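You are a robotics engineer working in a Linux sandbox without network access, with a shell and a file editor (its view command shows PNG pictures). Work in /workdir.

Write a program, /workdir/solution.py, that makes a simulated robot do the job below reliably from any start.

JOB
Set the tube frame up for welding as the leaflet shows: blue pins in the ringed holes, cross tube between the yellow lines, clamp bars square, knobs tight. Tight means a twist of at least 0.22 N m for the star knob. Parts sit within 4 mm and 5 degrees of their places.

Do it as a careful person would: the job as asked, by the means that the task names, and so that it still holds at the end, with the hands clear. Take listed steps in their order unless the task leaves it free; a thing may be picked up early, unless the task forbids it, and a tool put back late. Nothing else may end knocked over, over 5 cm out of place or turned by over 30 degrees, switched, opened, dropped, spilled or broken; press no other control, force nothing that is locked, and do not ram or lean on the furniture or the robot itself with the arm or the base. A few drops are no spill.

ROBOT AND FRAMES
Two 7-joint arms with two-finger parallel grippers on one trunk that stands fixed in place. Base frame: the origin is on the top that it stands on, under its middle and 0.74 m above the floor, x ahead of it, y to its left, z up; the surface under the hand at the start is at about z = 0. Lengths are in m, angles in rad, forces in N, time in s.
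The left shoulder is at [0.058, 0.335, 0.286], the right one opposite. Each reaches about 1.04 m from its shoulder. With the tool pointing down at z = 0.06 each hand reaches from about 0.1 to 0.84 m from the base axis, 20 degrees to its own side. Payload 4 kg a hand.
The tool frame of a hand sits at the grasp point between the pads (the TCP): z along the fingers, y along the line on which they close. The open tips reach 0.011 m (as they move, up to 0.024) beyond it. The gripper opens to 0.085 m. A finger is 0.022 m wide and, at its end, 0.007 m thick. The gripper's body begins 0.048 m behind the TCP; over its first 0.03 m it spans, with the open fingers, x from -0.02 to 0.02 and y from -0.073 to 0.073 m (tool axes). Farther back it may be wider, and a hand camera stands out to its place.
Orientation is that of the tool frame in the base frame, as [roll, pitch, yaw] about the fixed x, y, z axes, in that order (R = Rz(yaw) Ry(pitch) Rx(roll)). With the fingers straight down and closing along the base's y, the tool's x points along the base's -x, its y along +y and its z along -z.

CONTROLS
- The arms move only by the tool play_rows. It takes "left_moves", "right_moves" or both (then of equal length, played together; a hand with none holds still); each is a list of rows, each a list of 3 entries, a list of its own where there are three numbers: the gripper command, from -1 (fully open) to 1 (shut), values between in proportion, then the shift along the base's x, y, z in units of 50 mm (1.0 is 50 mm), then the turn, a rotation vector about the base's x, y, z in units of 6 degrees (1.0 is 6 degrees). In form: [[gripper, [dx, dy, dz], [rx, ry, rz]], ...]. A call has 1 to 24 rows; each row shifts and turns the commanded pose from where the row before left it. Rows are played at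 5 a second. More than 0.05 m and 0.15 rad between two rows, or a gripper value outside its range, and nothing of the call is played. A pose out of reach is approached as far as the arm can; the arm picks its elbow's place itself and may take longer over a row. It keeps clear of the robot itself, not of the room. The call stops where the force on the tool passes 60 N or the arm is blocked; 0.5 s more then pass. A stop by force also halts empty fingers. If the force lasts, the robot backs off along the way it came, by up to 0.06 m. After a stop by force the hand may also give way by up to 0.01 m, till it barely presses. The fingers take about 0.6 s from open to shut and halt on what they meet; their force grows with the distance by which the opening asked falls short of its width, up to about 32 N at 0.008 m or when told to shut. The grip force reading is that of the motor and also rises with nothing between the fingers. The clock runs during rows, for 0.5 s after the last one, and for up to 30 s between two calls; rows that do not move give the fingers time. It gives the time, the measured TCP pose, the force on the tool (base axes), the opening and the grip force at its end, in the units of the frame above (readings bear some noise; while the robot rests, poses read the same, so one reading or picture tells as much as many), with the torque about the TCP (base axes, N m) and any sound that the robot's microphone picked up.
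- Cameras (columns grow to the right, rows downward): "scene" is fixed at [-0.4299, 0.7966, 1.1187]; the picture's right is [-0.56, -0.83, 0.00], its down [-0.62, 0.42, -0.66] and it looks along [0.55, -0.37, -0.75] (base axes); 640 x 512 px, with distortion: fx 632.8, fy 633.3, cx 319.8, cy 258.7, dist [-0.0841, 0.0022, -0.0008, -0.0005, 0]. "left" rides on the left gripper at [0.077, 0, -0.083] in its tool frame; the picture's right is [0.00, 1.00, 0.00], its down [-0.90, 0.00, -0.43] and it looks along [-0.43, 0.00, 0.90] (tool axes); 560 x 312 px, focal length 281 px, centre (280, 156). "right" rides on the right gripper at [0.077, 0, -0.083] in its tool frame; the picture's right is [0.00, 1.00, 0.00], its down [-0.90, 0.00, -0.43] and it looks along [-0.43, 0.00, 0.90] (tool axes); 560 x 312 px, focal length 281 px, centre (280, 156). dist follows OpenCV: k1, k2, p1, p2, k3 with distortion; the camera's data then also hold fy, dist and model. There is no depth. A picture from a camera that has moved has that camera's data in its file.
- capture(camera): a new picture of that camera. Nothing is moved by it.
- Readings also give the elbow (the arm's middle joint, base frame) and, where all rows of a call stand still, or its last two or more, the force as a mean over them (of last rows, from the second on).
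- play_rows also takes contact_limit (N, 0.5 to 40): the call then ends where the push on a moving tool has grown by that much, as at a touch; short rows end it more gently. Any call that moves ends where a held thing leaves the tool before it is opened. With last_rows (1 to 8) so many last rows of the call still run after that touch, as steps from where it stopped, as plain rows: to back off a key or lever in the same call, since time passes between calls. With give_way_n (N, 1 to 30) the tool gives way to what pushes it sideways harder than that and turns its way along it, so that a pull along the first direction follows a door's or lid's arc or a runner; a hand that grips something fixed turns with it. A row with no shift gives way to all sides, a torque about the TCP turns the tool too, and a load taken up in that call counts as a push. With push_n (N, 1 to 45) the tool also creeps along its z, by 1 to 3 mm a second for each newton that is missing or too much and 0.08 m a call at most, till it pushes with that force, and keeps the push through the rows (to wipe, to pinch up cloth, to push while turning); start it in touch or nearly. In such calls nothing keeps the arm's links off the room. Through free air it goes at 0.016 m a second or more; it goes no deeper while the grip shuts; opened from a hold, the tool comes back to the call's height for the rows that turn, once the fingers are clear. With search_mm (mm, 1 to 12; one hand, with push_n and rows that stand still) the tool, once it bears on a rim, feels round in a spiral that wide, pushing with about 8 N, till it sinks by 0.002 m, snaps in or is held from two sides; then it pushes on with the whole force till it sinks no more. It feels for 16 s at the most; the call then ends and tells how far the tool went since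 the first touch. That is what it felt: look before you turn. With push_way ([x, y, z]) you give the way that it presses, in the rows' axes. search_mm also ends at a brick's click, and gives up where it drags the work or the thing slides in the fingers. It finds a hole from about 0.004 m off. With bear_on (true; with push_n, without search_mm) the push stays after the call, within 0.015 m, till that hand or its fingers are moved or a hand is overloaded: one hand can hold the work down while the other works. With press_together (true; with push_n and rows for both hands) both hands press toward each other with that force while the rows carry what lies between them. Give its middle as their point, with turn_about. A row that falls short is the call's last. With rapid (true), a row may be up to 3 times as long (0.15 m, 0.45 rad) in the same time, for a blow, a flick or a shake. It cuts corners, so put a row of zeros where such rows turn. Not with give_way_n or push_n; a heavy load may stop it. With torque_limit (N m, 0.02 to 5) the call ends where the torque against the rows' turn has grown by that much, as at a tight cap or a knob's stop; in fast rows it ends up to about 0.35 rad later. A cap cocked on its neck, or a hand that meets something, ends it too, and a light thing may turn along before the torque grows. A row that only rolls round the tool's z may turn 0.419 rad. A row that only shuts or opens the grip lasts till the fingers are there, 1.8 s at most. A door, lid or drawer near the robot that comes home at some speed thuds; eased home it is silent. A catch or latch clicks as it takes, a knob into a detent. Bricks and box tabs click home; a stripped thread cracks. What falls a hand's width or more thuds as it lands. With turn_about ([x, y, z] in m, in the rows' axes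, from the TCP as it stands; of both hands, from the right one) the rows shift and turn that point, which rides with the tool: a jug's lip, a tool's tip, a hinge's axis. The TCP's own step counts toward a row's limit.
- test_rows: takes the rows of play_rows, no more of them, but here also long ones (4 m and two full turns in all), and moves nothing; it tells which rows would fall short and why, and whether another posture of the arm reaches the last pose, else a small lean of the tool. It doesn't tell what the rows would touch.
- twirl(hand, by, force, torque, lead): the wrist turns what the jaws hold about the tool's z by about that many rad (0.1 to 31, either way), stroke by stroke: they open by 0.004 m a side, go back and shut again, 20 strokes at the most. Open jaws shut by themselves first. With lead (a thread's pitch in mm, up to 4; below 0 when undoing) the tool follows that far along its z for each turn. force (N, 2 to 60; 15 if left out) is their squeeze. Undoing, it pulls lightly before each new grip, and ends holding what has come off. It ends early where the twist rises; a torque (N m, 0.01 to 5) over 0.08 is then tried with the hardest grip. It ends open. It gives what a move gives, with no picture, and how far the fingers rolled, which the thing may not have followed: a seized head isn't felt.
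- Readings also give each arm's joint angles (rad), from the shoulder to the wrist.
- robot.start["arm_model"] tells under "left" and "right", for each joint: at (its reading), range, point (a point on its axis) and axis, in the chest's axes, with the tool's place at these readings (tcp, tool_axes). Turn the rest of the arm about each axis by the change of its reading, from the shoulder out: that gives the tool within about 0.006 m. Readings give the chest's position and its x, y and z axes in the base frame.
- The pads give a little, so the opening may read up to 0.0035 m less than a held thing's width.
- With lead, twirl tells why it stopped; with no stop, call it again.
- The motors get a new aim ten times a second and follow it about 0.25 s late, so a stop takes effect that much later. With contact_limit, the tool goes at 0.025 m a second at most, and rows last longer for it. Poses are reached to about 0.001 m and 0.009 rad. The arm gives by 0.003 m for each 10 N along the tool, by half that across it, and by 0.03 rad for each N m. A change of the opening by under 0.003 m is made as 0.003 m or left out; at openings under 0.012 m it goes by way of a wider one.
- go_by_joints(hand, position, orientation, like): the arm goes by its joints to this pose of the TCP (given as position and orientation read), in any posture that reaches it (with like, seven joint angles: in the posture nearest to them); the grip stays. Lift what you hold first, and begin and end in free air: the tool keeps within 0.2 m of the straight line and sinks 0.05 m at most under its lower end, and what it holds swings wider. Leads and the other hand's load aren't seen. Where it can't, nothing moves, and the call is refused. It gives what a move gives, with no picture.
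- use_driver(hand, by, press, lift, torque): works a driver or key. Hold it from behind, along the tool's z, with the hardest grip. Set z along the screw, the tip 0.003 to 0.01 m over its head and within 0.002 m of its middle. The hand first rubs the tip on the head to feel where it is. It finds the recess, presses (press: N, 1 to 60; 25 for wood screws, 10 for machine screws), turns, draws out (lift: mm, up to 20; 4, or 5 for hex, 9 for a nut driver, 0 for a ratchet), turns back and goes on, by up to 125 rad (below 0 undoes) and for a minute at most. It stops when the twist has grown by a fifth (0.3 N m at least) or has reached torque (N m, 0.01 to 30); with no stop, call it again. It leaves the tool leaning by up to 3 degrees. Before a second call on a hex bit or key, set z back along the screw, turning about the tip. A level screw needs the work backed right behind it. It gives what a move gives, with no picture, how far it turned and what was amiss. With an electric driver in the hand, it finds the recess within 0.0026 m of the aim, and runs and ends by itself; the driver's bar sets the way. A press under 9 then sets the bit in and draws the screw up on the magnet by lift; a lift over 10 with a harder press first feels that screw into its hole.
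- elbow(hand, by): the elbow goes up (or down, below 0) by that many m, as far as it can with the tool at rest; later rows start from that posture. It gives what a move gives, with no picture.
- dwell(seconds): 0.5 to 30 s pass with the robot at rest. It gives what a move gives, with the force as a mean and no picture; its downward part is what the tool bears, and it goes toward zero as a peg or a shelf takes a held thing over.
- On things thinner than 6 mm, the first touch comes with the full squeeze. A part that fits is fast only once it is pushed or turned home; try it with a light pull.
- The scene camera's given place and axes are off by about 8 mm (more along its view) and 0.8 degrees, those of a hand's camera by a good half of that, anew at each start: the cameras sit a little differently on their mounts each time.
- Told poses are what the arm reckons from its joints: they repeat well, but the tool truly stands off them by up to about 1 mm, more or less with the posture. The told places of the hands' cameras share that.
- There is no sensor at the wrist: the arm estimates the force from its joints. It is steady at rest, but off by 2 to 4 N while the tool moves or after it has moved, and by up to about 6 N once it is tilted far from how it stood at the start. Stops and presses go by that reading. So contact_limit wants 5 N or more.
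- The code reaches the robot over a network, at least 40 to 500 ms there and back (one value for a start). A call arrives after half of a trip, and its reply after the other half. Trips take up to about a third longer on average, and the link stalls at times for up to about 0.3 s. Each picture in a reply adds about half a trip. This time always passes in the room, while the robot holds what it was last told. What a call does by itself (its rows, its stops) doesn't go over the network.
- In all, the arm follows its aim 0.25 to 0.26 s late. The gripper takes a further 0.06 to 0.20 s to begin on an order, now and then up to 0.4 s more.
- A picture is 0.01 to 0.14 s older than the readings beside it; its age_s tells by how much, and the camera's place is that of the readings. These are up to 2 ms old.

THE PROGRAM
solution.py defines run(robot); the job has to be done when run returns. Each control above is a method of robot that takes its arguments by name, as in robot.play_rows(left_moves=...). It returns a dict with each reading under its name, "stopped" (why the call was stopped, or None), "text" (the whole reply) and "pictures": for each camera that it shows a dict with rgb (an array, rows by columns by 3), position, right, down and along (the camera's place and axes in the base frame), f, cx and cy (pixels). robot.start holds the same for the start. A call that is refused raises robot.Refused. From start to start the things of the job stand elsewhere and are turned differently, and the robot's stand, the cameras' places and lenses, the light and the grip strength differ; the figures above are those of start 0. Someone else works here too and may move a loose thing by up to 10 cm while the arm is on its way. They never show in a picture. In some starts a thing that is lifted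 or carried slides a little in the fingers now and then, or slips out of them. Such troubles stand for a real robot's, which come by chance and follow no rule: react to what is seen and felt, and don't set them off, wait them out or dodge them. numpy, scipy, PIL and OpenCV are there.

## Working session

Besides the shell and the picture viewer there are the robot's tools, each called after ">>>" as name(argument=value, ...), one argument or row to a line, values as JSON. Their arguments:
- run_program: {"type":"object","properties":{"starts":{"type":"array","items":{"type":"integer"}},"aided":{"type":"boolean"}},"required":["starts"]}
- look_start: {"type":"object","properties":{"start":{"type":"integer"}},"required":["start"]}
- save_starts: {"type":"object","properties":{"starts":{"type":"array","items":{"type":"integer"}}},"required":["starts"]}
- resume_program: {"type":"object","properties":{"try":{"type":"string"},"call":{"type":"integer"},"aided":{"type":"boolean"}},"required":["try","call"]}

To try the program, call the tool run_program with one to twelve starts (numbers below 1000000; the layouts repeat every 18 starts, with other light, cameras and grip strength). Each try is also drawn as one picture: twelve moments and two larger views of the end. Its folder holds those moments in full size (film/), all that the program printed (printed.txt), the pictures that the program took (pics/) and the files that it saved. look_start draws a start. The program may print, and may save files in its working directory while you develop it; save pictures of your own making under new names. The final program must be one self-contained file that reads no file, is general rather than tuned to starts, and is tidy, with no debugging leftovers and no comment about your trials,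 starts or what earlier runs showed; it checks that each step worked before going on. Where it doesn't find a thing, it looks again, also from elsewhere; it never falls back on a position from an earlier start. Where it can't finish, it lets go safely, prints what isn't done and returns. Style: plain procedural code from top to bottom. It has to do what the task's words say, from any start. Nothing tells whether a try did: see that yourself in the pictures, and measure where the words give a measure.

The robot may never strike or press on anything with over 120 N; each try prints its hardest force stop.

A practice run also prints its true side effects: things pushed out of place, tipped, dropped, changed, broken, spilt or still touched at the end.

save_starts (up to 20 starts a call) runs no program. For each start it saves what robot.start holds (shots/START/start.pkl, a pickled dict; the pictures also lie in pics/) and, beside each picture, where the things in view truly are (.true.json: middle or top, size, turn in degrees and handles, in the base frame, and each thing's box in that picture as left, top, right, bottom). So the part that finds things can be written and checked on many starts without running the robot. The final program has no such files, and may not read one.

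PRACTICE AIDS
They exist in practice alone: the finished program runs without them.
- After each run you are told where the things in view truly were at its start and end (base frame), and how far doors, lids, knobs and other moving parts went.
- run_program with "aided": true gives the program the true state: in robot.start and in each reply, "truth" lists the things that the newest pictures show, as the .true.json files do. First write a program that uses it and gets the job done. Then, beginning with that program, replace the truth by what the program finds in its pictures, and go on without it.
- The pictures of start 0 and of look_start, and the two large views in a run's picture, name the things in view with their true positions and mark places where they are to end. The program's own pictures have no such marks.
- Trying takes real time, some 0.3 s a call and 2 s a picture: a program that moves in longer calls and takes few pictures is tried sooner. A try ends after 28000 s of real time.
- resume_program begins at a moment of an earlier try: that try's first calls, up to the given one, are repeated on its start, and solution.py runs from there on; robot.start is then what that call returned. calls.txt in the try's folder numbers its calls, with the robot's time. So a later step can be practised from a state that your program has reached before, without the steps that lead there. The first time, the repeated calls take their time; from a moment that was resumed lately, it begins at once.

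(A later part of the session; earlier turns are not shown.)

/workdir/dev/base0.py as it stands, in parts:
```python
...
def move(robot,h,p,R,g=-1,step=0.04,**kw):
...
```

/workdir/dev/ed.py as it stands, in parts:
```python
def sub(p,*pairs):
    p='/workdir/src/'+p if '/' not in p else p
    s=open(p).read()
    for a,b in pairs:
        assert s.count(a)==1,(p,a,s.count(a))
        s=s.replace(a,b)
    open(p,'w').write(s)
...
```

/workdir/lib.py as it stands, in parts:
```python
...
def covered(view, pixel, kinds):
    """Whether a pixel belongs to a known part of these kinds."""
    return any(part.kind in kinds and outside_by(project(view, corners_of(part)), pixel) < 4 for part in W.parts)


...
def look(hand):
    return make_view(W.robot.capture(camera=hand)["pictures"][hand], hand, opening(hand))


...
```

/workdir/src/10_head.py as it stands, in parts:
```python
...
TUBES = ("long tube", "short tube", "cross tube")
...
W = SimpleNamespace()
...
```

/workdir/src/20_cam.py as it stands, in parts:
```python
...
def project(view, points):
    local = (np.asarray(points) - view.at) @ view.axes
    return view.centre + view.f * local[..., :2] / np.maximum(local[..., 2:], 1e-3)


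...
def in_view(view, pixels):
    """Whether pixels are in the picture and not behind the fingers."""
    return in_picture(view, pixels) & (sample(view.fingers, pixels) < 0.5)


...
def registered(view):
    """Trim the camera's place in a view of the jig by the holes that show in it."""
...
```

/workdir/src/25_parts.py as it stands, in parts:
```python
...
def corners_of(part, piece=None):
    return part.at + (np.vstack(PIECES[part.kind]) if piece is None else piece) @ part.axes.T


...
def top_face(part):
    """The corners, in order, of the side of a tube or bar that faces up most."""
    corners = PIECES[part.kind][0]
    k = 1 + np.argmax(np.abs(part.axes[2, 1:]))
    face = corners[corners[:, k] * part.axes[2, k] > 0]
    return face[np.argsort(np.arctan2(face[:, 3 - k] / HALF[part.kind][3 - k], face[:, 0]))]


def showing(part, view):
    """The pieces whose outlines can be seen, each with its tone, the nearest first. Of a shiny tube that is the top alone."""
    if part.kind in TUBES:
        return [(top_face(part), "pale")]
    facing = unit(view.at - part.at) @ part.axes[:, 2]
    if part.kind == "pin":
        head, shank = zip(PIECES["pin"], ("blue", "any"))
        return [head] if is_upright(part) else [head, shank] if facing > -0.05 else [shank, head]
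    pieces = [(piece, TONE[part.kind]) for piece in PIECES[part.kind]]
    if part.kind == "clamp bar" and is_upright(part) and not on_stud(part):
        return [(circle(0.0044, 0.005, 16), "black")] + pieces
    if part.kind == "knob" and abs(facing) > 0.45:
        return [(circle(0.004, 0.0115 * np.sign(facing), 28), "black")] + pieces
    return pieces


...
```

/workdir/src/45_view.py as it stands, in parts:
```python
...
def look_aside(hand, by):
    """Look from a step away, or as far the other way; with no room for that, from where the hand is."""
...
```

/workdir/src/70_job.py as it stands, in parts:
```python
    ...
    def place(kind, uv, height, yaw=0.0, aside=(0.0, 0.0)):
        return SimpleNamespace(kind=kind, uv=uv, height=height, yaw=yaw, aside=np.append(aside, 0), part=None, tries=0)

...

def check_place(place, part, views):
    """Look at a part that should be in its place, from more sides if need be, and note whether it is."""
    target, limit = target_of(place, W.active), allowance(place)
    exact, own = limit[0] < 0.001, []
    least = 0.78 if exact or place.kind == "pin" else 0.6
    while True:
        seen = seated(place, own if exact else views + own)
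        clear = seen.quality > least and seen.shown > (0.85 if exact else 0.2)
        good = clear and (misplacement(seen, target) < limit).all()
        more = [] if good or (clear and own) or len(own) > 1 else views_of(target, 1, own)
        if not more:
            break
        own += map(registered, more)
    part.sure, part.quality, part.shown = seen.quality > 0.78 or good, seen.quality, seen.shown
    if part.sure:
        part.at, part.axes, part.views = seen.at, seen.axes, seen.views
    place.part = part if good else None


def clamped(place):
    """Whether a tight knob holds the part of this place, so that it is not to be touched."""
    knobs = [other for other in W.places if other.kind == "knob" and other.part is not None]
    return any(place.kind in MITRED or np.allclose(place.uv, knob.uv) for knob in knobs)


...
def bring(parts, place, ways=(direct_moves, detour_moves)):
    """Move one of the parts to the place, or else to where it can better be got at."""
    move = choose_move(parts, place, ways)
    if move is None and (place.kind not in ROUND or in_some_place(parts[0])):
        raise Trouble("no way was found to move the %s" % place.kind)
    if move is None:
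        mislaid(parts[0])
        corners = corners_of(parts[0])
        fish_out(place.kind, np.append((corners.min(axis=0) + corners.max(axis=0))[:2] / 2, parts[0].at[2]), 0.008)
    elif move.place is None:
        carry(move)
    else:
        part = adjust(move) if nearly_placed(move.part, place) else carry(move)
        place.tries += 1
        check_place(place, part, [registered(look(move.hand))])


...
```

```bash
cd /workdir && cat src/40_plan.py; cat dev/log.py dev/build.sh dev/m4.py dev/sum.sh; diff -r src good/src_030 | head -300
```

```text
# ---------------------------------------------------------------- reach and clearance

def block(at, yaw, half, top, rounding=0.0, slope=0.0):
    """An upright obstacle; its top may rise by slope along its second axis."""
    return np.array([at[0], at[1], yaw, half[0], half[1], top, rounding, slope])


def tall_obstacles():
    """The camera mast, the arms' columns and the leaflet."""
    blocks = [block((0, 0), 0, (0, 0), 0.09, 0.055), block((-0.02, 0), 0, (0.062, 0), 0.125, 0.034),
              block((-0.05, 0), 0, (0.05, 0), 1.5, 0.02)]
    blocks += [block(W.shoulder[hand], 0, (0, 0), 0.36, 0.052) for hand in HANDS]
    return blocks + ([] if W.leaflet is None else [W.leaflet])


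def part_block(part):
    """The upright box, or for a round part the cylinder, that holds a part."""
    corners, yaw = corners_of(part), bearing(part.axes[:, 0])
    if part.kind in ROUND:
        return block(part.at, 0, (0, 0), corners[:, 2].max(), np.linalg.norm((corners - part.at)[:, :2], axis=1).max())
    return block(part.at, yaw, np.abs((corners - part.at) @ spin(yaw)).max(axis=0), corners[:, 2].max())


def part_balls(part):
    """Balls (x, y, z, radius) that roughly fill a part."""
    if part.kind == "pin":
        balls = [(0, 0, 0, 0.0135), (0, 0, -0.019, 0.009)]
    elif part.kind == "knob":
        balls = [(*at, 0.012) for at in circle(0.012, count=5)]
    else:
        reach = HALF[part.kind][0] - 0.01
        balls = [(x, 0, 0, 0.012) for x in np.linspace(-reach, reach, int(reach / 0.008))]
    balls = np.array(balls)
    return np.column_stack([part.at + balls[:, :3] @ part.axes.T, balls[:, 3]])


def obstacles(but=None):
    blocks = tall_obstacles() + [block((0, 0), 0, (2, 2), 0.0)]
    if W.plate is not None:
        blocks.append(block(W.plate, W.plate[2], PLATE_HALF, PLATE_TOP))
        blocks += [block(stud, 0, (0, 0), PLATE_TOP + STUD_HEIGHT, 0.004) for stud in on_plate(STUDS)]
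    return np.array(blocks + [part_block(part) for part in W.parts if part is not but])


def block_distances(points, blocks):
    x, y, yaw, length, width, top, rounding, slope = np.transpose(blocks)
    dx, dy = points[..., 0, None] - x, points[..., 1, None] - y
    along, across = dx * np.cos(yaw) + dy * np.sin(yaw), dy * np.cos(yaw) - dx * np.sin(yaw)
    beside = off_corner(np.abs(along) - length, np.abs(across) - width) - rounding
    above = (points[..., 2, None] - top - slope * np.minimum(across, 0.6 * width)) / np.hypot(1, slope)
    return off_corner(beside, above).min(axis=-1)


def off_corner(one, other):
    """The distance from a square corner, given those from its two faces; inside it is below 0."""
    return np.where((one > 0) & (other > 0), np.hypot(one, other), np.maximum(one, other))


def map_value(image, points):
    return sample(image, (points[..., :2] - MAP_CORNER) / CELL)


def clearance(balls, blocks):
    """The least distance of balls (..., n, 4) from the blocks and from the clutter on the bench."""
    distances = [np.hypot(np.maximum(map_value(image, balls), 0), np.maximum(balls[..., 2] - top, 0))
                 for top, image in W.distance_to.items()]
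    return (np.min([block_distances(balls, blocks)] + distances, axis=0) - balls[..., 3]).min(axis=-1)


def tip_length(gap):
    """How far the finger tips reach beyond the TCP."""
    return np.interp(gap, [0.0, 0.025, 0.04, 0.06, 0.085], [0.024, 0.0237, 0.0224, 0.0189, 0.011])


def hand_balls(gap):
    """The gripper and its camera as balls (x, y, z, radius) in the tool frame."""
    tip, balls = tip_length(gap), []
    for side in (-1, 1):
        for back, radius in ((0.004, 0.004), (0.011, 0.0045), (0.019, 0.006), (0.029, 0.009)):
            balls += [(x * (0.0115 - radius), side * (gap / 2 + radius), tip - back, radius) for x in (-1, 0, 1)]
        balls += [(0, side * (gap / 2 + 0.016), tip - 0.045, 0.016), (0, side * 0.052, -0.063, 0.022),
                  (0, side * 0.02, -0.065, 0.022), (0.06, side * 0.025, -0.16, 0.03)]
    balls += [(0, 0, z, 0.048) for z in (-0.11, -0.16, -0.21, -0.26, -0.31)]
    balls += [(0.082, 0, -0.088, 0.028), (0.055, 0, -0.11, 0.02)]
    return np.array(balls)


def balls_at(poses, balls):
    centres = poses[:, None, :3] + np.einsum("nij,bj->nbi", axes_of(poses), balls[:, :3])
    return np.concatenate([centres, np.broadcast_to(balls[:, 3:], centres.shape[:2] + (1,))], axis=-1)


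def wrist_of(hand, poses):
    """Where the wrist is, as seen from the shoulder."""
    return poses[..., :3] - WRIST_BACK * axes_of(poses)[..., 2] - W.shoulder[hand]


def twist_of(hand, poses):
    """The wrist's roll from the middle of its range, where the camera points away from the shoulder."""
    return wrap(poses[..., 3] - bearing(wrist_of(hand, poses).T) - np.pi)


def elbow_over(wrist):
    """Where the elbow is at its highest, as seen from the shoulder."""
    span, level = np.linalg.norm(wrist, axis=1), np.hypot(wrist[:, 0], wrist[:, 1])
    lift = np.arctan2(wrist[:, 2], level) + np.arccos(
        np.clip((UPPER_ARM ** 2 + span ** 2 - FOREARM ** 2) / (2 * UPPER_ARM * span), -1, 1))
    return UPPER_ARM * np.column_stack([wrist[:, :2] * (np.cos(lift) / level)[:, None], np.sin(lift)])


def ease(hand, poses):
    """How far (about in rad) the arm, elbow up, is from the end of its reach; below 0 is beyond it."""
    axes, wrist = axes_of(poses), wrist_of(hand, poses)
    span, level = np.linalg.norm(wrist, axis=1), np.hypot(wrist[:, 0], wrist[:, 1])
    forearm = unit(wrist - elbow_over(wrist))
    bend = np.arccos(np.clip(np.sum(forearm * axes[:, :, 2], axis=1), -1, 1))
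    hinge = np.cross(axes[:, :, 2], forearm)
    roll = np.arctan2(np.sum(hinge * axes[:, :, 0], axis=1), np.sum(hinge * axes[:, :, 1], axis=1))
    mast = MAST - W.shoulder[hand][:2]
    share = np.clip(wrist[:, :2] @ mast.T / level[:, None] ** 2, 0, 1)
    off_mast = np.linalg.norm(share[..., None] * wrist[:, None, :2] - mast, axis=-1).min(axis=1)
    ahead, aside = ((wrist + W.shoulder[hand])[:, :2] * np.sign(W.shoulder[hand][:2])).T
    off_other = np.linalg.norm(wrist + W.shoulder[hand] - W.shoulder[other_hand(hand)], axis=1)
    room = np.min([span - 0.252, 0.72 - span, level - 0.15, off_mast - 0.08, off_other - 0.14,
                   np.maximum(ahead, aside) - 0.05], axis=0)
    return np.min([8 * room, 1.97 - bend, bend - 0.25, 2.92 - np.abs(roll), 2.8 - np.abs(bearing(wrist.T))], axis=0)


def plain_posture(hand, pose):
    """Roughly the joint angles that reach a pose with the elbow up."""
    wrist, sign = wrist_of(hand, pose), 1 if hand == "right" else -1
    upper = elbow_over(wrist[None])[0] / UPPER_ARM
    forearm = unit(wrist - UPPER_ARM * upper)
    angles = (sign * bearing(wrist), np.arcsin(upper @ heading(bearing(wrist))), 0.0, np.arccos(upper @ forearm), 0.0,
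              np.arccos(forearm @ axes_of(pose)[:, 2]), sign * twist_of(hand, pose))
    return [float(angle) for angle in angles]


# ---------------------------------------------------------------- ways through the air

def swing(hand, start, end, bow=0.0):
    """Poses round the shoulder from start to end, the wrist rolling the way that its range allows."""
    first, last = ([np.hypot(*wrist_of(hand, pose)[:2]), bearing(wrist_of(hand, pose)), pose[2],
                    twist_of(hand, pose), *pose[4:]] for pose in (start, end))
    share = np.linspace(0, 1, 401)
    radius, round_, z, twist, lean, roll = (first + np.outer(share, np.subtract(last, first))).T
    radius = radius + bow * np.sin(np.pi * share)
    poses = np.column_stack([radius * np.cos(round_), radius * np.sin(round_), z, twist + round_ + np.pi, lean, roll])
    poses[:, :2] += W.shoulder[hand][:2] + WRIST_BACK * axes_of(poses)[:, :2, 2]
    steps = np.diff(poses, axis=0)
    way = np.cumsum(np.maximum(np.linalg.norm(steps[:, :3], axis=1) / 0.03, np.linalg.norm(steps[:, 3:], axis=1) / 0.09))
    count = int(np.ceil(way[-1] + 1e-6))
    return poses[1 + np.minimum(np.searchsorted(way, np.arange(1, count + 1) * way[-1] / count), 399)]


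def crossings(hand, start, end):
    """Ways across: straight, bowed, and where the mast is in the way, tucked in by the arm's own column."""
    for bow in (0.0, -0.06, 0.06, -0.13, 0.13):
        yield swing(hand, start, end, bow)
    ends = np.array([start, end])
    rounds, past_mast = bearing(wrist_of(hand, ends).T), abs(bearing(MAST[0] - W.shoulder[hand][:2])) - 0.5
    if np.abs(rounds).max() > past_mast and min(start[2], end[2]) > 0.165:
        for radius, twist in itertools.product((0.2, 0.175), (*twist_of(hand, ends), -1.5, 1.5)):
            tucked = [upright(hand, W.shoulder[hand] + radius * heading(round_), start[2], twist) for round_ in rounds]
            yield np.vstack([swing(hand, *leg) for leg in zip([start] + tucked, tucked + [end])])


def way_between(hand, start, goal, balls, blocks):
    """A clear way from start to goal: up, across and down; None if there is none."""
    ends = np.array([start, goal])
    room = clearance(balls_at(ends, balls), blocks) - 0.002
    head_room = (block_distances(balls_at(ends, balls), tall_obstacles()) - balls[:, 3]).min() - 0.003
    least_ease = min(0.0, ease(hand, ends).min() - 0.03)
    margins = (0.02, 0.01) if head_room > 0.004 else (0.02, 0.01, head_room)
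    for margin, height in itertools.product(margins, (0.0, 0.1, 0.115, 0.13, 0.15, 0.17, 0.2, 0.24, 0.29, 0.34)):
        first, last = (raised(pose, max(height - pose[2], 0)) for pose in ends)
        wanted = np.minimum(margin, [room[0], max(head_room, 0.004), room[1]])
        if clearance(balls_at(np.array([first, last]), balls), blocks).min() < wanted[1]:
            continue
        for across in crossings(hand, first, last):
            legs = [line(start, first, 0.03), across, line(last, goal, 0.03)]
            if all(ease(hand, leg).min() >= least_ease and clearance(balls_at(leg, balls), blocks).min() >= need
                   for leg, need in zip(legs, wanted)):
                poses = np.vstack([start] + legs)
                return poses[1:][np.abs(wrap(np.diff(poses, axis=0))).max(axis=1) > 2e-4]
    return None


def laden(gap, held):
    return hand_balls(gap) if held is None else np.vstack([hand_balls(gap), part_balls(held)])


def route(hand, goal):
    return way_between(hand, pose_now(hand), goal, laden(opening(hand), W.held[hand]), obstacles())


def arrived(hand, goal):
    miss = difference(goal, pose_now(hand))
    return np.linalg.norm(miss[:3]) < 0.006 and np.linalg.norm(miss[3:]) < 0.05


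def swivel(hand):
    """How far the elbow has swung out of the arm's upright plane."""
    return abs(W.now[hand + "_joint angles"][2])


def go_plainly(hand, goal):
    """Go by the joints to a pose, into the posture with the elbow up."""
    try:
        note(W.robot.go_by_joints(hand=hand, position=goal[:3].tolist(), like=plain_posture(hand, goal),
                                  orientation=Rotation.from_matrix(axes_of(goal)).as_euler("xyz").tolist()))
    except W.robot.Refused:
        return
    heed(hand, W.now["stopped"])


def straighten(hand, allowed=0.45):
    """Bring the elbow back up; it wanders as the wrist rolls."""
    if swivel(hand) > allowed:
        note(W.robot.elbow(hand=hand, by=0.3))
        heed(hand)
    room = clearance(balls_at(pose_now(hand)[None], laden(opening(hand), W.held[hand])), obstacles())[0]
    if swivel(hand) > 1.5 * allowed and room > 0.008 + 0.02 * swivel(hand) ** 2:
        go_plainly(hand, pose_now(hand))


def can_follow(hand, way):
    """Ask the robot whether it can follow a way without meeting itself or a joint's end."""
    return "fall short" not in W.robot.test_rows(**{hand + "_moves": rows_through(hand, way, 0.04)[:24]})["text"]


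def follow(hand, way):
    for stretch in np.array_split(way, len(way) // 22 + 1) if len(way) else ():
        if not can_follow(hand, stretch):
            straighten(hand, 0.1)
            if not can_follow(hand, stretch):
                unwind(hand)
                raise OutOfReach("the %s arm can't follow its way" % hand)
        heed(hand, play(hand, rows_through(hand, stretch, 0.04) + [still_row(hand)]))
        if not arrived(hand, stretch[-1]):
            must_shift(hand, stretch[-1], 0.01)
        if not arrived(hand, stretch[-1]):
            unwind(hand)
            raise OutOfReach("the %s hand fell short" % hand)
        straighten(hand)


def travel(hand, goal):
    way = route(hand, goal)
    if way is None:
        raise OutOfReach("there is no clear way for the %s hand" % hand)
    follow(hand, way)


def upright(hand, point, z, twist):
    """The pose with the fingers down over a point and this roll of the wrist."""
    return np.array([*point[:2], z, wrap(bearing(point - W.shoulder[hand]) + np.pi + twist), 0.0, 0.0])


def parking_pose(hand, twist):
    """High over the bench on the hand's own side."""
    point = W.shoulder[hand] + 0.44 * heading(1.1 if hand == "left" else -0.8)
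    return upright(hand, point, 0.35, np.clip(twist, -2.3, 2.3))


def unwind(hand):
    """If the elbow has swung far out, take the arm up and by its joints back to its own side."""
    if swivel(hand) > 0.8:
        must_shift(hand, raised(pose_now(hand), 0.36 - pose_now(hand)[2]), 0.03)
        if pose_now(hand)[2] > 0.25:
            go_plainly(hand, parking_pose(hand, W.now[hand + "_joint angles"][6] * (1 if hand == "right" else -1)))


def park(hand):
    unwind(hand)
    try:
        travel(hand, parking_pose(hand, twist_of(hand, pose_now(hand))))
    except OutOfReach:
        must_shift(hand, raised(pose_now(hand), 0.36 - pose_now(hand)[2]), 0.03)
        go_plainly(hand, parking_pose(hand, twist_of(hand, pose_now(hand))))
        travel(hand, parking_pose(hand, twist_of(hand, pose_now(hand))))


def take_over(hand):
    """Give the bench to this hand: the other one gets out of its way."""
    if W.active != hand:
        park(other_hand(hand))
        W.active = hand
    W.plate = W.plate_for.get(hand, W.plate)



# ---- dev logging (not part of the final program)
import re, pickle, time, traceback, sys
np.set_printoptions(precision=4,suppress=True,linewidth=170)
KIND={'stop pin':'pin','long mitred tube':'long tube','short mitred tube':'short tube','cross tube':'cross tube','clamp bar':'clamp bar','star knob':'knob'}
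KF=open('keys.txt','w')
D=SimpleNamespace(keys=set(),rev=False,cap=2200,n=0,truth=[],pics=0,depth=0,views=[])
def P(p): 
    if p is None: return 'None'
    return '%s at %s yaw %.1f up %.3f q%.2f s%.2f%s'%(p.kind,np.round(p.at,4),np.degrees(bearing(p.axes[:,0])),p.axes[2,2],p.quality,p.shown,' sure' if p.sure else '')+T(p)
def T(p):
    c=[t for t in D.truth if KIND.get(t['name'])==p.kind]
    if not c: return ''
    t=min(c,key=lambda t:np.linalg.norm(np.array(t['centre'])-p.at))
    mid=p.at-(0.008*p.axes[:,2] if p.kind=='pin' else 0)
    return ' | err %s mm tilt %s yaw %s'%(np.round((mid-t['centre'])*1000,1),t['tilt'],t['yaw'])
def L(*a): print('[%d %.0fs p%d]'%(D.n,W.now['t'],D.pics),*a)
JF=open('joints.txt','w')
class Spy:
    def __init__(s,r): s.r=r; s.start=r.start; s.Refused=r.Refused
    def __getattr__(s,name):
        f=getattr(s.r,name)
        def g(**k):
            D.n+=1
            if hasattr(W,'now') and W.now['t']>D.cap: raise SystemExit('cap')
            try: out=f(**k)
            except s.r.Refused as e: L('REFUSED',name,str(e)[:300]); raise
            if name=='capture': D.pics+=1
            if 'left_joint angles' in out: JF.write('%d %s %.0f L %s %s R %s %s\n'%(D.n,name,out['t'],out['left_joint angles'],out['left_position'],out['right_joint angles'],out['right_position'])); JF.flush()
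            if out.get('truth'): D.truth=out['truth']
            for key in out:
                if 'leant' in key or (('hardest' in key or 'bump' in key or 'struck' in key or 'knock' in key) and D.__dict__.get(key)!=out[key]): D.__dict__[key]=out[key]; L('   LEAN',key,out[key],out.get('left_joint angles'),out.get('right_joint angles'))
                k0=re.sub(r'[-0-9.]+','N',key)
                if k0 not in D.keys: D.keys.add(k0); KF.write('%d %s: %s\n'%(D.n,key,str(out[key])[:80].replace('\n',' '))); KF.flush()
            if out.get('stopped') and 'changed by as much' not in out['stopped']: L('   stop',name,out['stopped'][:150])
            snd=[l for l in out['text'].split('\n') if not l.startswith(('left_','right_','chest','t:','left j','right j')) and l.strip()]
            if name=='test_rows':
                if 'fall short' in out['text']: L('   test_rows',out['text'][:300].replace('\n',' '))
            elif name!='capture' and (name=='twirl' or (name!='elbow' and any(w in ' '.join(snd) for w in ('sound','thud','short','click','crack','felt','heard','touch')))): L('   text',name,' '.join(snd)[:400])
            return out
        return g
def wrapf(name,before=None,after=None):
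    f=globals()[name]
    def g(*a,**k):
        if before: before(*a,**k)
        t0=time.process_time(); out=f(*a,**k); D.dt=time.process_time()-t0
        if after: after(out,*a,**k)
        return out
    globals()[name]=g
wrapf('calibrate',after=lambda o,h:L('calibrated',h,W.plate,W.mount[h]))
wrapf('survey',after=lambda o,h:h=='left' and [L('survey leaflet',W.leaflet)]+[L('  ',P(p)) for p in W.parts])
wrapf('choose_move',after=lambda m,ps,pl,*a:L('NOWAY') if m is None else L('MOVE',pl.kind,pl.uv,m.hand,'cost %.2f'%m.cost,'pick',m.pick,'put',m.put,'play',m.play,'direct' if m.place else 'DETOUR','cpu %.1f'%D.dt))
wrapf('look_again',after=lambda o,h,p:L('  again',P(p)))
wrapf('review',before=lambda *a:(L('review'),setattr(D,'rev',True)),after=lambda *a:setattr(D,'rev',False))
wrapf('odd_spot',after=lambda o,v:L('odd',o,len(v)))
wrapf('fish_out',before=lambda *s:L('fish',*s))
wrapf('unwind',before=lambda h:swivel(h)>.8 and L('unwind',h))
wrapf('adjust',before=lambda m:L('  adjust'))
wrapf('slide_to',after=lambda o,h,g:L('  slid',np.round(difference(pose_now(h),g)*1000,1),W.now[h+'_force']))
wrapf('go_plainly',after=lambda o,h,g:L('  plainly',h,W.now[h+'_joint angles']))
wrapf('take_hold',after=lambda o,m:L('  picked gap',opening(m.hand),'held',W.held[m.hand].at))
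def _mb(h): D.h0=W.held[h]
wrapf('measure_in_hand',before=_mb,after=lambda o,h:L('  in hand',np.round((W.held[h].at-D.h0.at)*1000,1),'turn',np.round(np.degrees(Rotation.from_matrix(W.held[h].axes@D.h0.axes.T).as_rotvec()),1),'' if W.held[h] is not D.h0 else 'NOT SEEN',P(held_in_room(h))))
wrapf('lower',after=lambda o,h,g,*a:L('  lowered',np.round(difference(pose_now(h),g)*1000,1),W.now[h+'_force']))
wrapf('screw_on',after=lambda o,h:L('  screwed',pose_now(h)))
wrapf('check_place',after=lambda o,pl,p,*a:(not D.rev or not pl.part or p.quality<.8) and L('  check','OK' if pl.part else 'BAD',np.round(misplacement(p,target_of(pl,W.active))*1000,1),P(p)))
wrapf('examine',before=lambda p:L('examine',P(p)),after=lambda o,p:[L('   ->',P(q)) for q in loose(p.kind)])
wrapf('search',before=lambda k:L('search',k))
wrapf('recover',before=lambda h:L('recover',h,pose_now(h),opening(h)))
import copy,gzip
def dump(*a):
    parts=W.parts+[p for p in W.held.values() if p]+W.ruled_out
    keep=[(p,p.views) for p in parts]+[(pl.part,pl.part.views) for pl in W.places if pl.part]+([(W.came_from[0],W.came_from[0].views)] if W.came_from else [])
    for p,v in keep: p.views=[None]*len(v)
    d={k:v for k,v in vars(W).items() if k not in ('robot','grips')}; d['now']={k:v for k,v in W.now.items() if k!='pictures'}; d['truth']=D.truth
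    pickle.dump(d,gzip.open('state_%d.pkl'%D.n,'wb',1))
    for p,v in keep[::-1]: p.views=v
wrapf('fill',before=dump)
_run=run
def run(robot):
    try: _run(Spy(robot))
    except BaseException: traceback.print_exc(file=sys.stdout)
    L('END cpu %.0f'%time.process_time())
    print(' '*3000)
#!/bin/bash
cd /workdir; cat src/*.py > lib.py; cat lib.py "$@" > solution.py; python3 -m py_compile solution.py
from st import *
import re,json,sys
def pics(run): return [None]+[f for f in sorted(glob.glob(f'/workdir/runs/{run}/pics/*.png'),key=lambda f:(int(f.split('/')[-1].split('_')[0]),f)) if not f.split('/')[-1].startswith('000')]
def vw(f,gap=0.032):
    j=json.load(open(f[:-4]+'.json')); j['rgb']=cv2.imread(f)[...,::-1].copy()
    return make_view(j,'left' if 'left' in f else 'right',gap)
def states(run): return sorted(int(f.split('_')[-1][:-4]) for f in glob.glob(f'/workdir/runs/{run}/state_*.pkl'))
def aslant(place,views):
    t=target_of(place,W.active); L=2*HALF[place.kind][0]-0.02*(place.kind in MITRED)
    return max((fitted(new_part(place.kind,t.at+t.axes@[side*s,0,0.0105],t.axes@turned([0,-side*0.021/L,0])),views,SEATED) for side in (-1,1) for s in (0.005,0.015)),key=quality)
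if __name__=='__main__':
  for run in sys.argv[1:]:
    run=run.split('/')[-1]; F=pics(run); S=states(run); L=open(f'/workdir/runs/{run}/printed.txt').read().split('\n')
    st=[re.match(r'\[(\d+) \d+s p(\d+)\] *(.*)',l) for l in L]; st=[(int(g[1]),int(g[2]),g[3]) for g in st if g]
    out=[]
    for i,(n,p,tx) in enumerate(st):
        if tx=='review':
            nx=next(((n2,p2) for n2,p2,t2 in st[i+1:] if p2>p),None)
            if not nx: continue
            s=next((s for s in S if s>=nx[0]),S[-1]); state(run,s); ps=range(p+1,min(nx[1],p+2)+1)
            pls=[pl for pl in W.places if pl.kind in TUBES and pl.part is not None]; tag='R'
        elif tx.startswith('check') and 'tube' in tx and any(w in st[i-1][2] for w in ('lowered','slid')):
            s=next((s for s in S if s>=n),S[-1]); state(run,s); ps=[st[i-1][1]+1]
            at=np.array(tx.split(' at [')[1].split(']')[0].split(),float)
            pls=[min((pl for pl in W.places if pl.kind in TUBES),key=lambda pl:np.linalg.norm(target_of(pl,W.active).at-at))]; tag='1'
        else: continue
        if not pls or ps[-1]>=len(F): continue
        W.active='left' if 'left' in F[ps[0]] else 'right'; W.plate=W.plate_for[W.active]
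        V=[registered(vw(F[k],opening(W.active))) for k in ps]
        for pl in pls:
            a=seated(pl,V); t=target_of(pl,W.active); sd=[round((v.at-t.at)@t.axes[:,1]/(v.at[2]-.056),2) for v in V]
            out.append((run,tag,ps[0],pl.kind,round(a.quality,2),round(a.shown,2),*np.round(misplacement(a,t)[[0,1,3]]*1000,1),*sd))
            print(*out[-1],sep=',',flush=True)
#!/bin/bash
# short digest of a run batch
for d in /workdir/runs/$1_start*; do echo "== $(basename $d) $(grep END $d/printed.txt)"; grep -h "Trouble\|Not done\|Letting\|Traceback\|Error\|SystemExit\|search\|examine\|BAD\|adjust\|unwind\|DETOUR\|fish\|odd\|REFUSED\|LEAN\|DROP\|thud" $d/printed.txt | sed 's/ | err.*//; s/ pick \[.*\] play/ play/' | cut -c1-${2:-120} | head -${3:-14}; done
diff -r src/10_head.py good/src_030/10_head.py
33d32
< RED_BLEED = 1.0  # pixels by which a clamp bar looks larger against the dark plate
58c57
< MAST = np.array([(-0.025, 0.0), (-0.09, 0.0)])
---
> MAST = np.array([(0.03, 0.0), (-0.09, 0.0)])
diff -r src/20_cam.py good/src_030/20_cam.py
22c22
<                   "pale": np.sqrt(np.minimum(red, 1.15 * blue) + 5) / 2.6,
---
>                   "pale": np.sqrt(red + 5) / 2.6,
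diff -r src/25_parts.py good/src_030/25_parts.py
87,88c87
<     """The other known parts close to this one in the picture, as pixels of their corners and the height up to
<     which they hide its outline. In front of another tube a tube's outline doesn't show at any height."""
---
>     """The other known parts close to this one in the picture, as (pixels of their corners, top)."""
95c94
<             near.append((pixels, np.inf if part.kind in TUBES and other.kind in TUBES else corners[:, 2].max()))
---
>             near.append((pixels, corners[:, 2].max()))
143d141
<     miss -= RED_BLEED * (part.kind == "clamp bar" and on_stud(part))
diff -r src/30_arm.py good/src_030/30_arm.py
9,12d8
< def other_hand(hand):
<     return HANDS[1 - HANDS.index(hand)]
< 
< 
diff -r src/40_plan.py good/src_030/40_plan.py
124,126c124
<     off_other = np.linalg.norm(wrist + W.shoulder[hand] - W.shoulder[other_hand(hand)], axis=1)
<     room = np.min([span - 0.252, 0.72 - span, level - 0.15, off_mast - 0.08, off_other - 0.14,
<                    np.maximum(ahead, aside) - 0.05], axis=0)
---
>     room = np.min([span - 0.252, 0.72 - span, level - 0.15, off_mast - 0.08, np.maximum(ahead, aside) - 0.05], axis=0)
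162c160
<     rounds, past_mast = bearing(wrist_of(hand, ends).T), abs(bearing(MAST[0] - W.shoulder[hand][:2])) - 0.5
---
>     rounds, past_mast = bearing(wrist_of(hand, ends).T), abs(bearing(MAST[0] - W.shoulder[hand][:2])) - 0.35
288c286
<         park(other_hand(hand))
---
>         park(HANDS[1 - HANDS.index(hand)])
diff -r src/45_view.py good/src_030/45_view.py
22c22
< def go_and_look(hand, points, nearest, had, avoid=(), along=UP):
---
> def go_and_look(hand, points, nearest, had, avoid=()):
25,26c25
<     Returns the view and how well it shows each point. The camera keeps away from the views to avoid;
<     a step in the direction along doesn't count for that.
---
>     Returns the view and how well it shows each point; the camera keeps away from the views to avoid.
42,43c41
<         apart = np.linalg.norm(np.cross((cameras - view.at) * [1, 1, 0], along), axis=1)
<         worth *= np.minimum(1, 0.1 + apart / (0.5 * nearest))
---
>         worth *= np.minimum(1, 0.1 + np.linalg.norm((cameras - view.at)[:, :2], axis=1) / (0.5 * nearest))
57,67d54
< 
< 
< def look_aside(hand, by):
<     """Look from a step away, or as far the other way; with no room for that, from where the hand is."""
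<     for side in (1, -1):
<         way = line(pose_now(hand), moved(pose_now(hand), side * by), 0.02)
<         room = clearance(balls_at(way, laden(opening(hand), W.held[hand])), obstacles())
<         if ease(hand, way).min() > 0.03 and room.min() > 0.004 and can_follow(hand, way):
<             must_shift(hand, way[-1])
<             break
<     return look(hand)
diff -r src/65_move.py good/src_030/65_move.py
112,120d111
< def view_of_held(hand):
<     """A view of the held part; a tube's end doesn't show in front of another tube."""
<     view, part = look(hand), held_in_room(hand)
<     ends = project(view, corners_of(part, top_face(part)))
<     if part.kind in TUBES and any(covered(view, end, TUBES) for end in ends[in_view(view, ends)]):
<         return look_aside(hand, 0.04 * part.axes[:, 0])
<     return view
< 
< 
123c114
<     view, part, axes = view_of_held(hand), held_in_room(hand), axes_of(pose_now(hand))
---
>     view, part, axes = look(hand), held_in_room(hand), axes_of(pose_now(hand))
165,166d155
<         if not arrived(hand, raised(near, HOVER)):
<             must_shift(hand, raised(near, HOVER))
diff -r src/70_job.py good/src_030/70_job.py
27c27
< def close_views(hand, points, count, avoid=(), along=UP):
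---
> def close_views(hand, points, count, avoid=()):
31c31
<         view, _ = go_and_look(hand, points, 0.21, np.zeros(len(points)), views, along)
---
>         view, _ = go_and_look(hand, points, 0.21, np.zeros(len(points)), views)
37,41d36
< def views_of(part, count, avoid=()):
<     """Close views of a part. To tell how high a long part lies, they have to differ across it."""
<     return close_views(W.active, spine_of(part), count, avoid, UP if part.kind in ROUND else part.axes[:, 0])
< 
< 
46c41
<         views = views_of(part, 2)
---
>         views = close_views(hand, spine_of(part), 2)
127c122
<     turn = np.arccos(np.clip(facing if part.kind in ROUND + MITRED else abs(facing), -1, 1))
---
>     turn = np.arccos(min(1.0, facing if part.kind in ROUND + MITRED else abs(facing)))
155c150
<         more = [] if good or (clear and own) or len(own) > 1 else views_of(target, 1, own)
---
>         more = [] if good or (clear and own) or len(own) > 1 else close_views(W.active, spine_of(target), 1, own)
```

```bash
cd /workdir/dev && cat ed.py && python3 - <<'E'
from ed import *
sub('65_move.py',('''    ends = project(view, corners_of(part, top_face(part)))
    if part.kind in TUBES and any(covered(view, end, TUBES) for end in ends[in_view(view, ends)]):
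        return look_aside(hand, 0.04 * part.axes[:, 0])
    return view
''','''    if part.kind in TUBES:
        ends = project(view, corners_of(part, top_face(part)))
        if any(covered(view, end, TUBES) for end in ends[in_view(view, ends)]):
            return look_aside(hand, 0.04 * part.axes[:, 0])
    return view
'''))
sub('70_job.py',('''def check_place(place, part, views):
    """Look at a part that should be in its place, from more sides if need be, and note whether it is."""
''','''def check_place(place, part, views, extra=2):
    """Note whether a part is in its place, by the views and, if need be, so many extra ones from other sides."""
'''),('or len(own) > 1 else views_of','or len(own) == extra else views_of'),
('''    part.sure, part.quality, part.shown = seen.quality > 0.78 or good, seen.quality, seen.shown
''','''    part.sure, part.quality, part.shown = good or (seen.quality > 0.78 and len(own) > 0), seen.quality, seen.shown
'''),
('''        check_place(place, part, [registered(look(move.hand))])
''','''        check_placing(place, part)
'''),
('''def clamped(place):''','''def check_placing(place, part):
    """Check a part that has just been let go. That a tube rests with an end on another one shows only from its side."""
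    if place.kind in ("short tube", "cross tube"):
        check_place(place, part, [registered(look_aside(W.active, -0.07 * part.axes[:, 1]))], 0)
    else:
        check_place(place, part, [registered(look(W.active))])


def clamped(place):'''))
E
cd .. && dev/build.sh dev/log.py
```

```text
def sub(p,*pairs):
    p='/workdir/src/'+p if '/' not in p else p
    s=open(p).read()
    for a,b in pairs:
        assert s.count(a)==1,(p,a,s.count(a))
        s=s.replace(a,b)
    open(p,'w').write(s)
def cut(p,start,end,new):
    p='/workdir/src/'+p if '/' not in p else p
    s=open(p).read(); assert s.count(start)==1,(start,s.count(start)); i=s.index(start); j=s.index(end,i+len(start)) if end else len(s)
    open(p,'w').write(s[:i]+new+s[j:])
```

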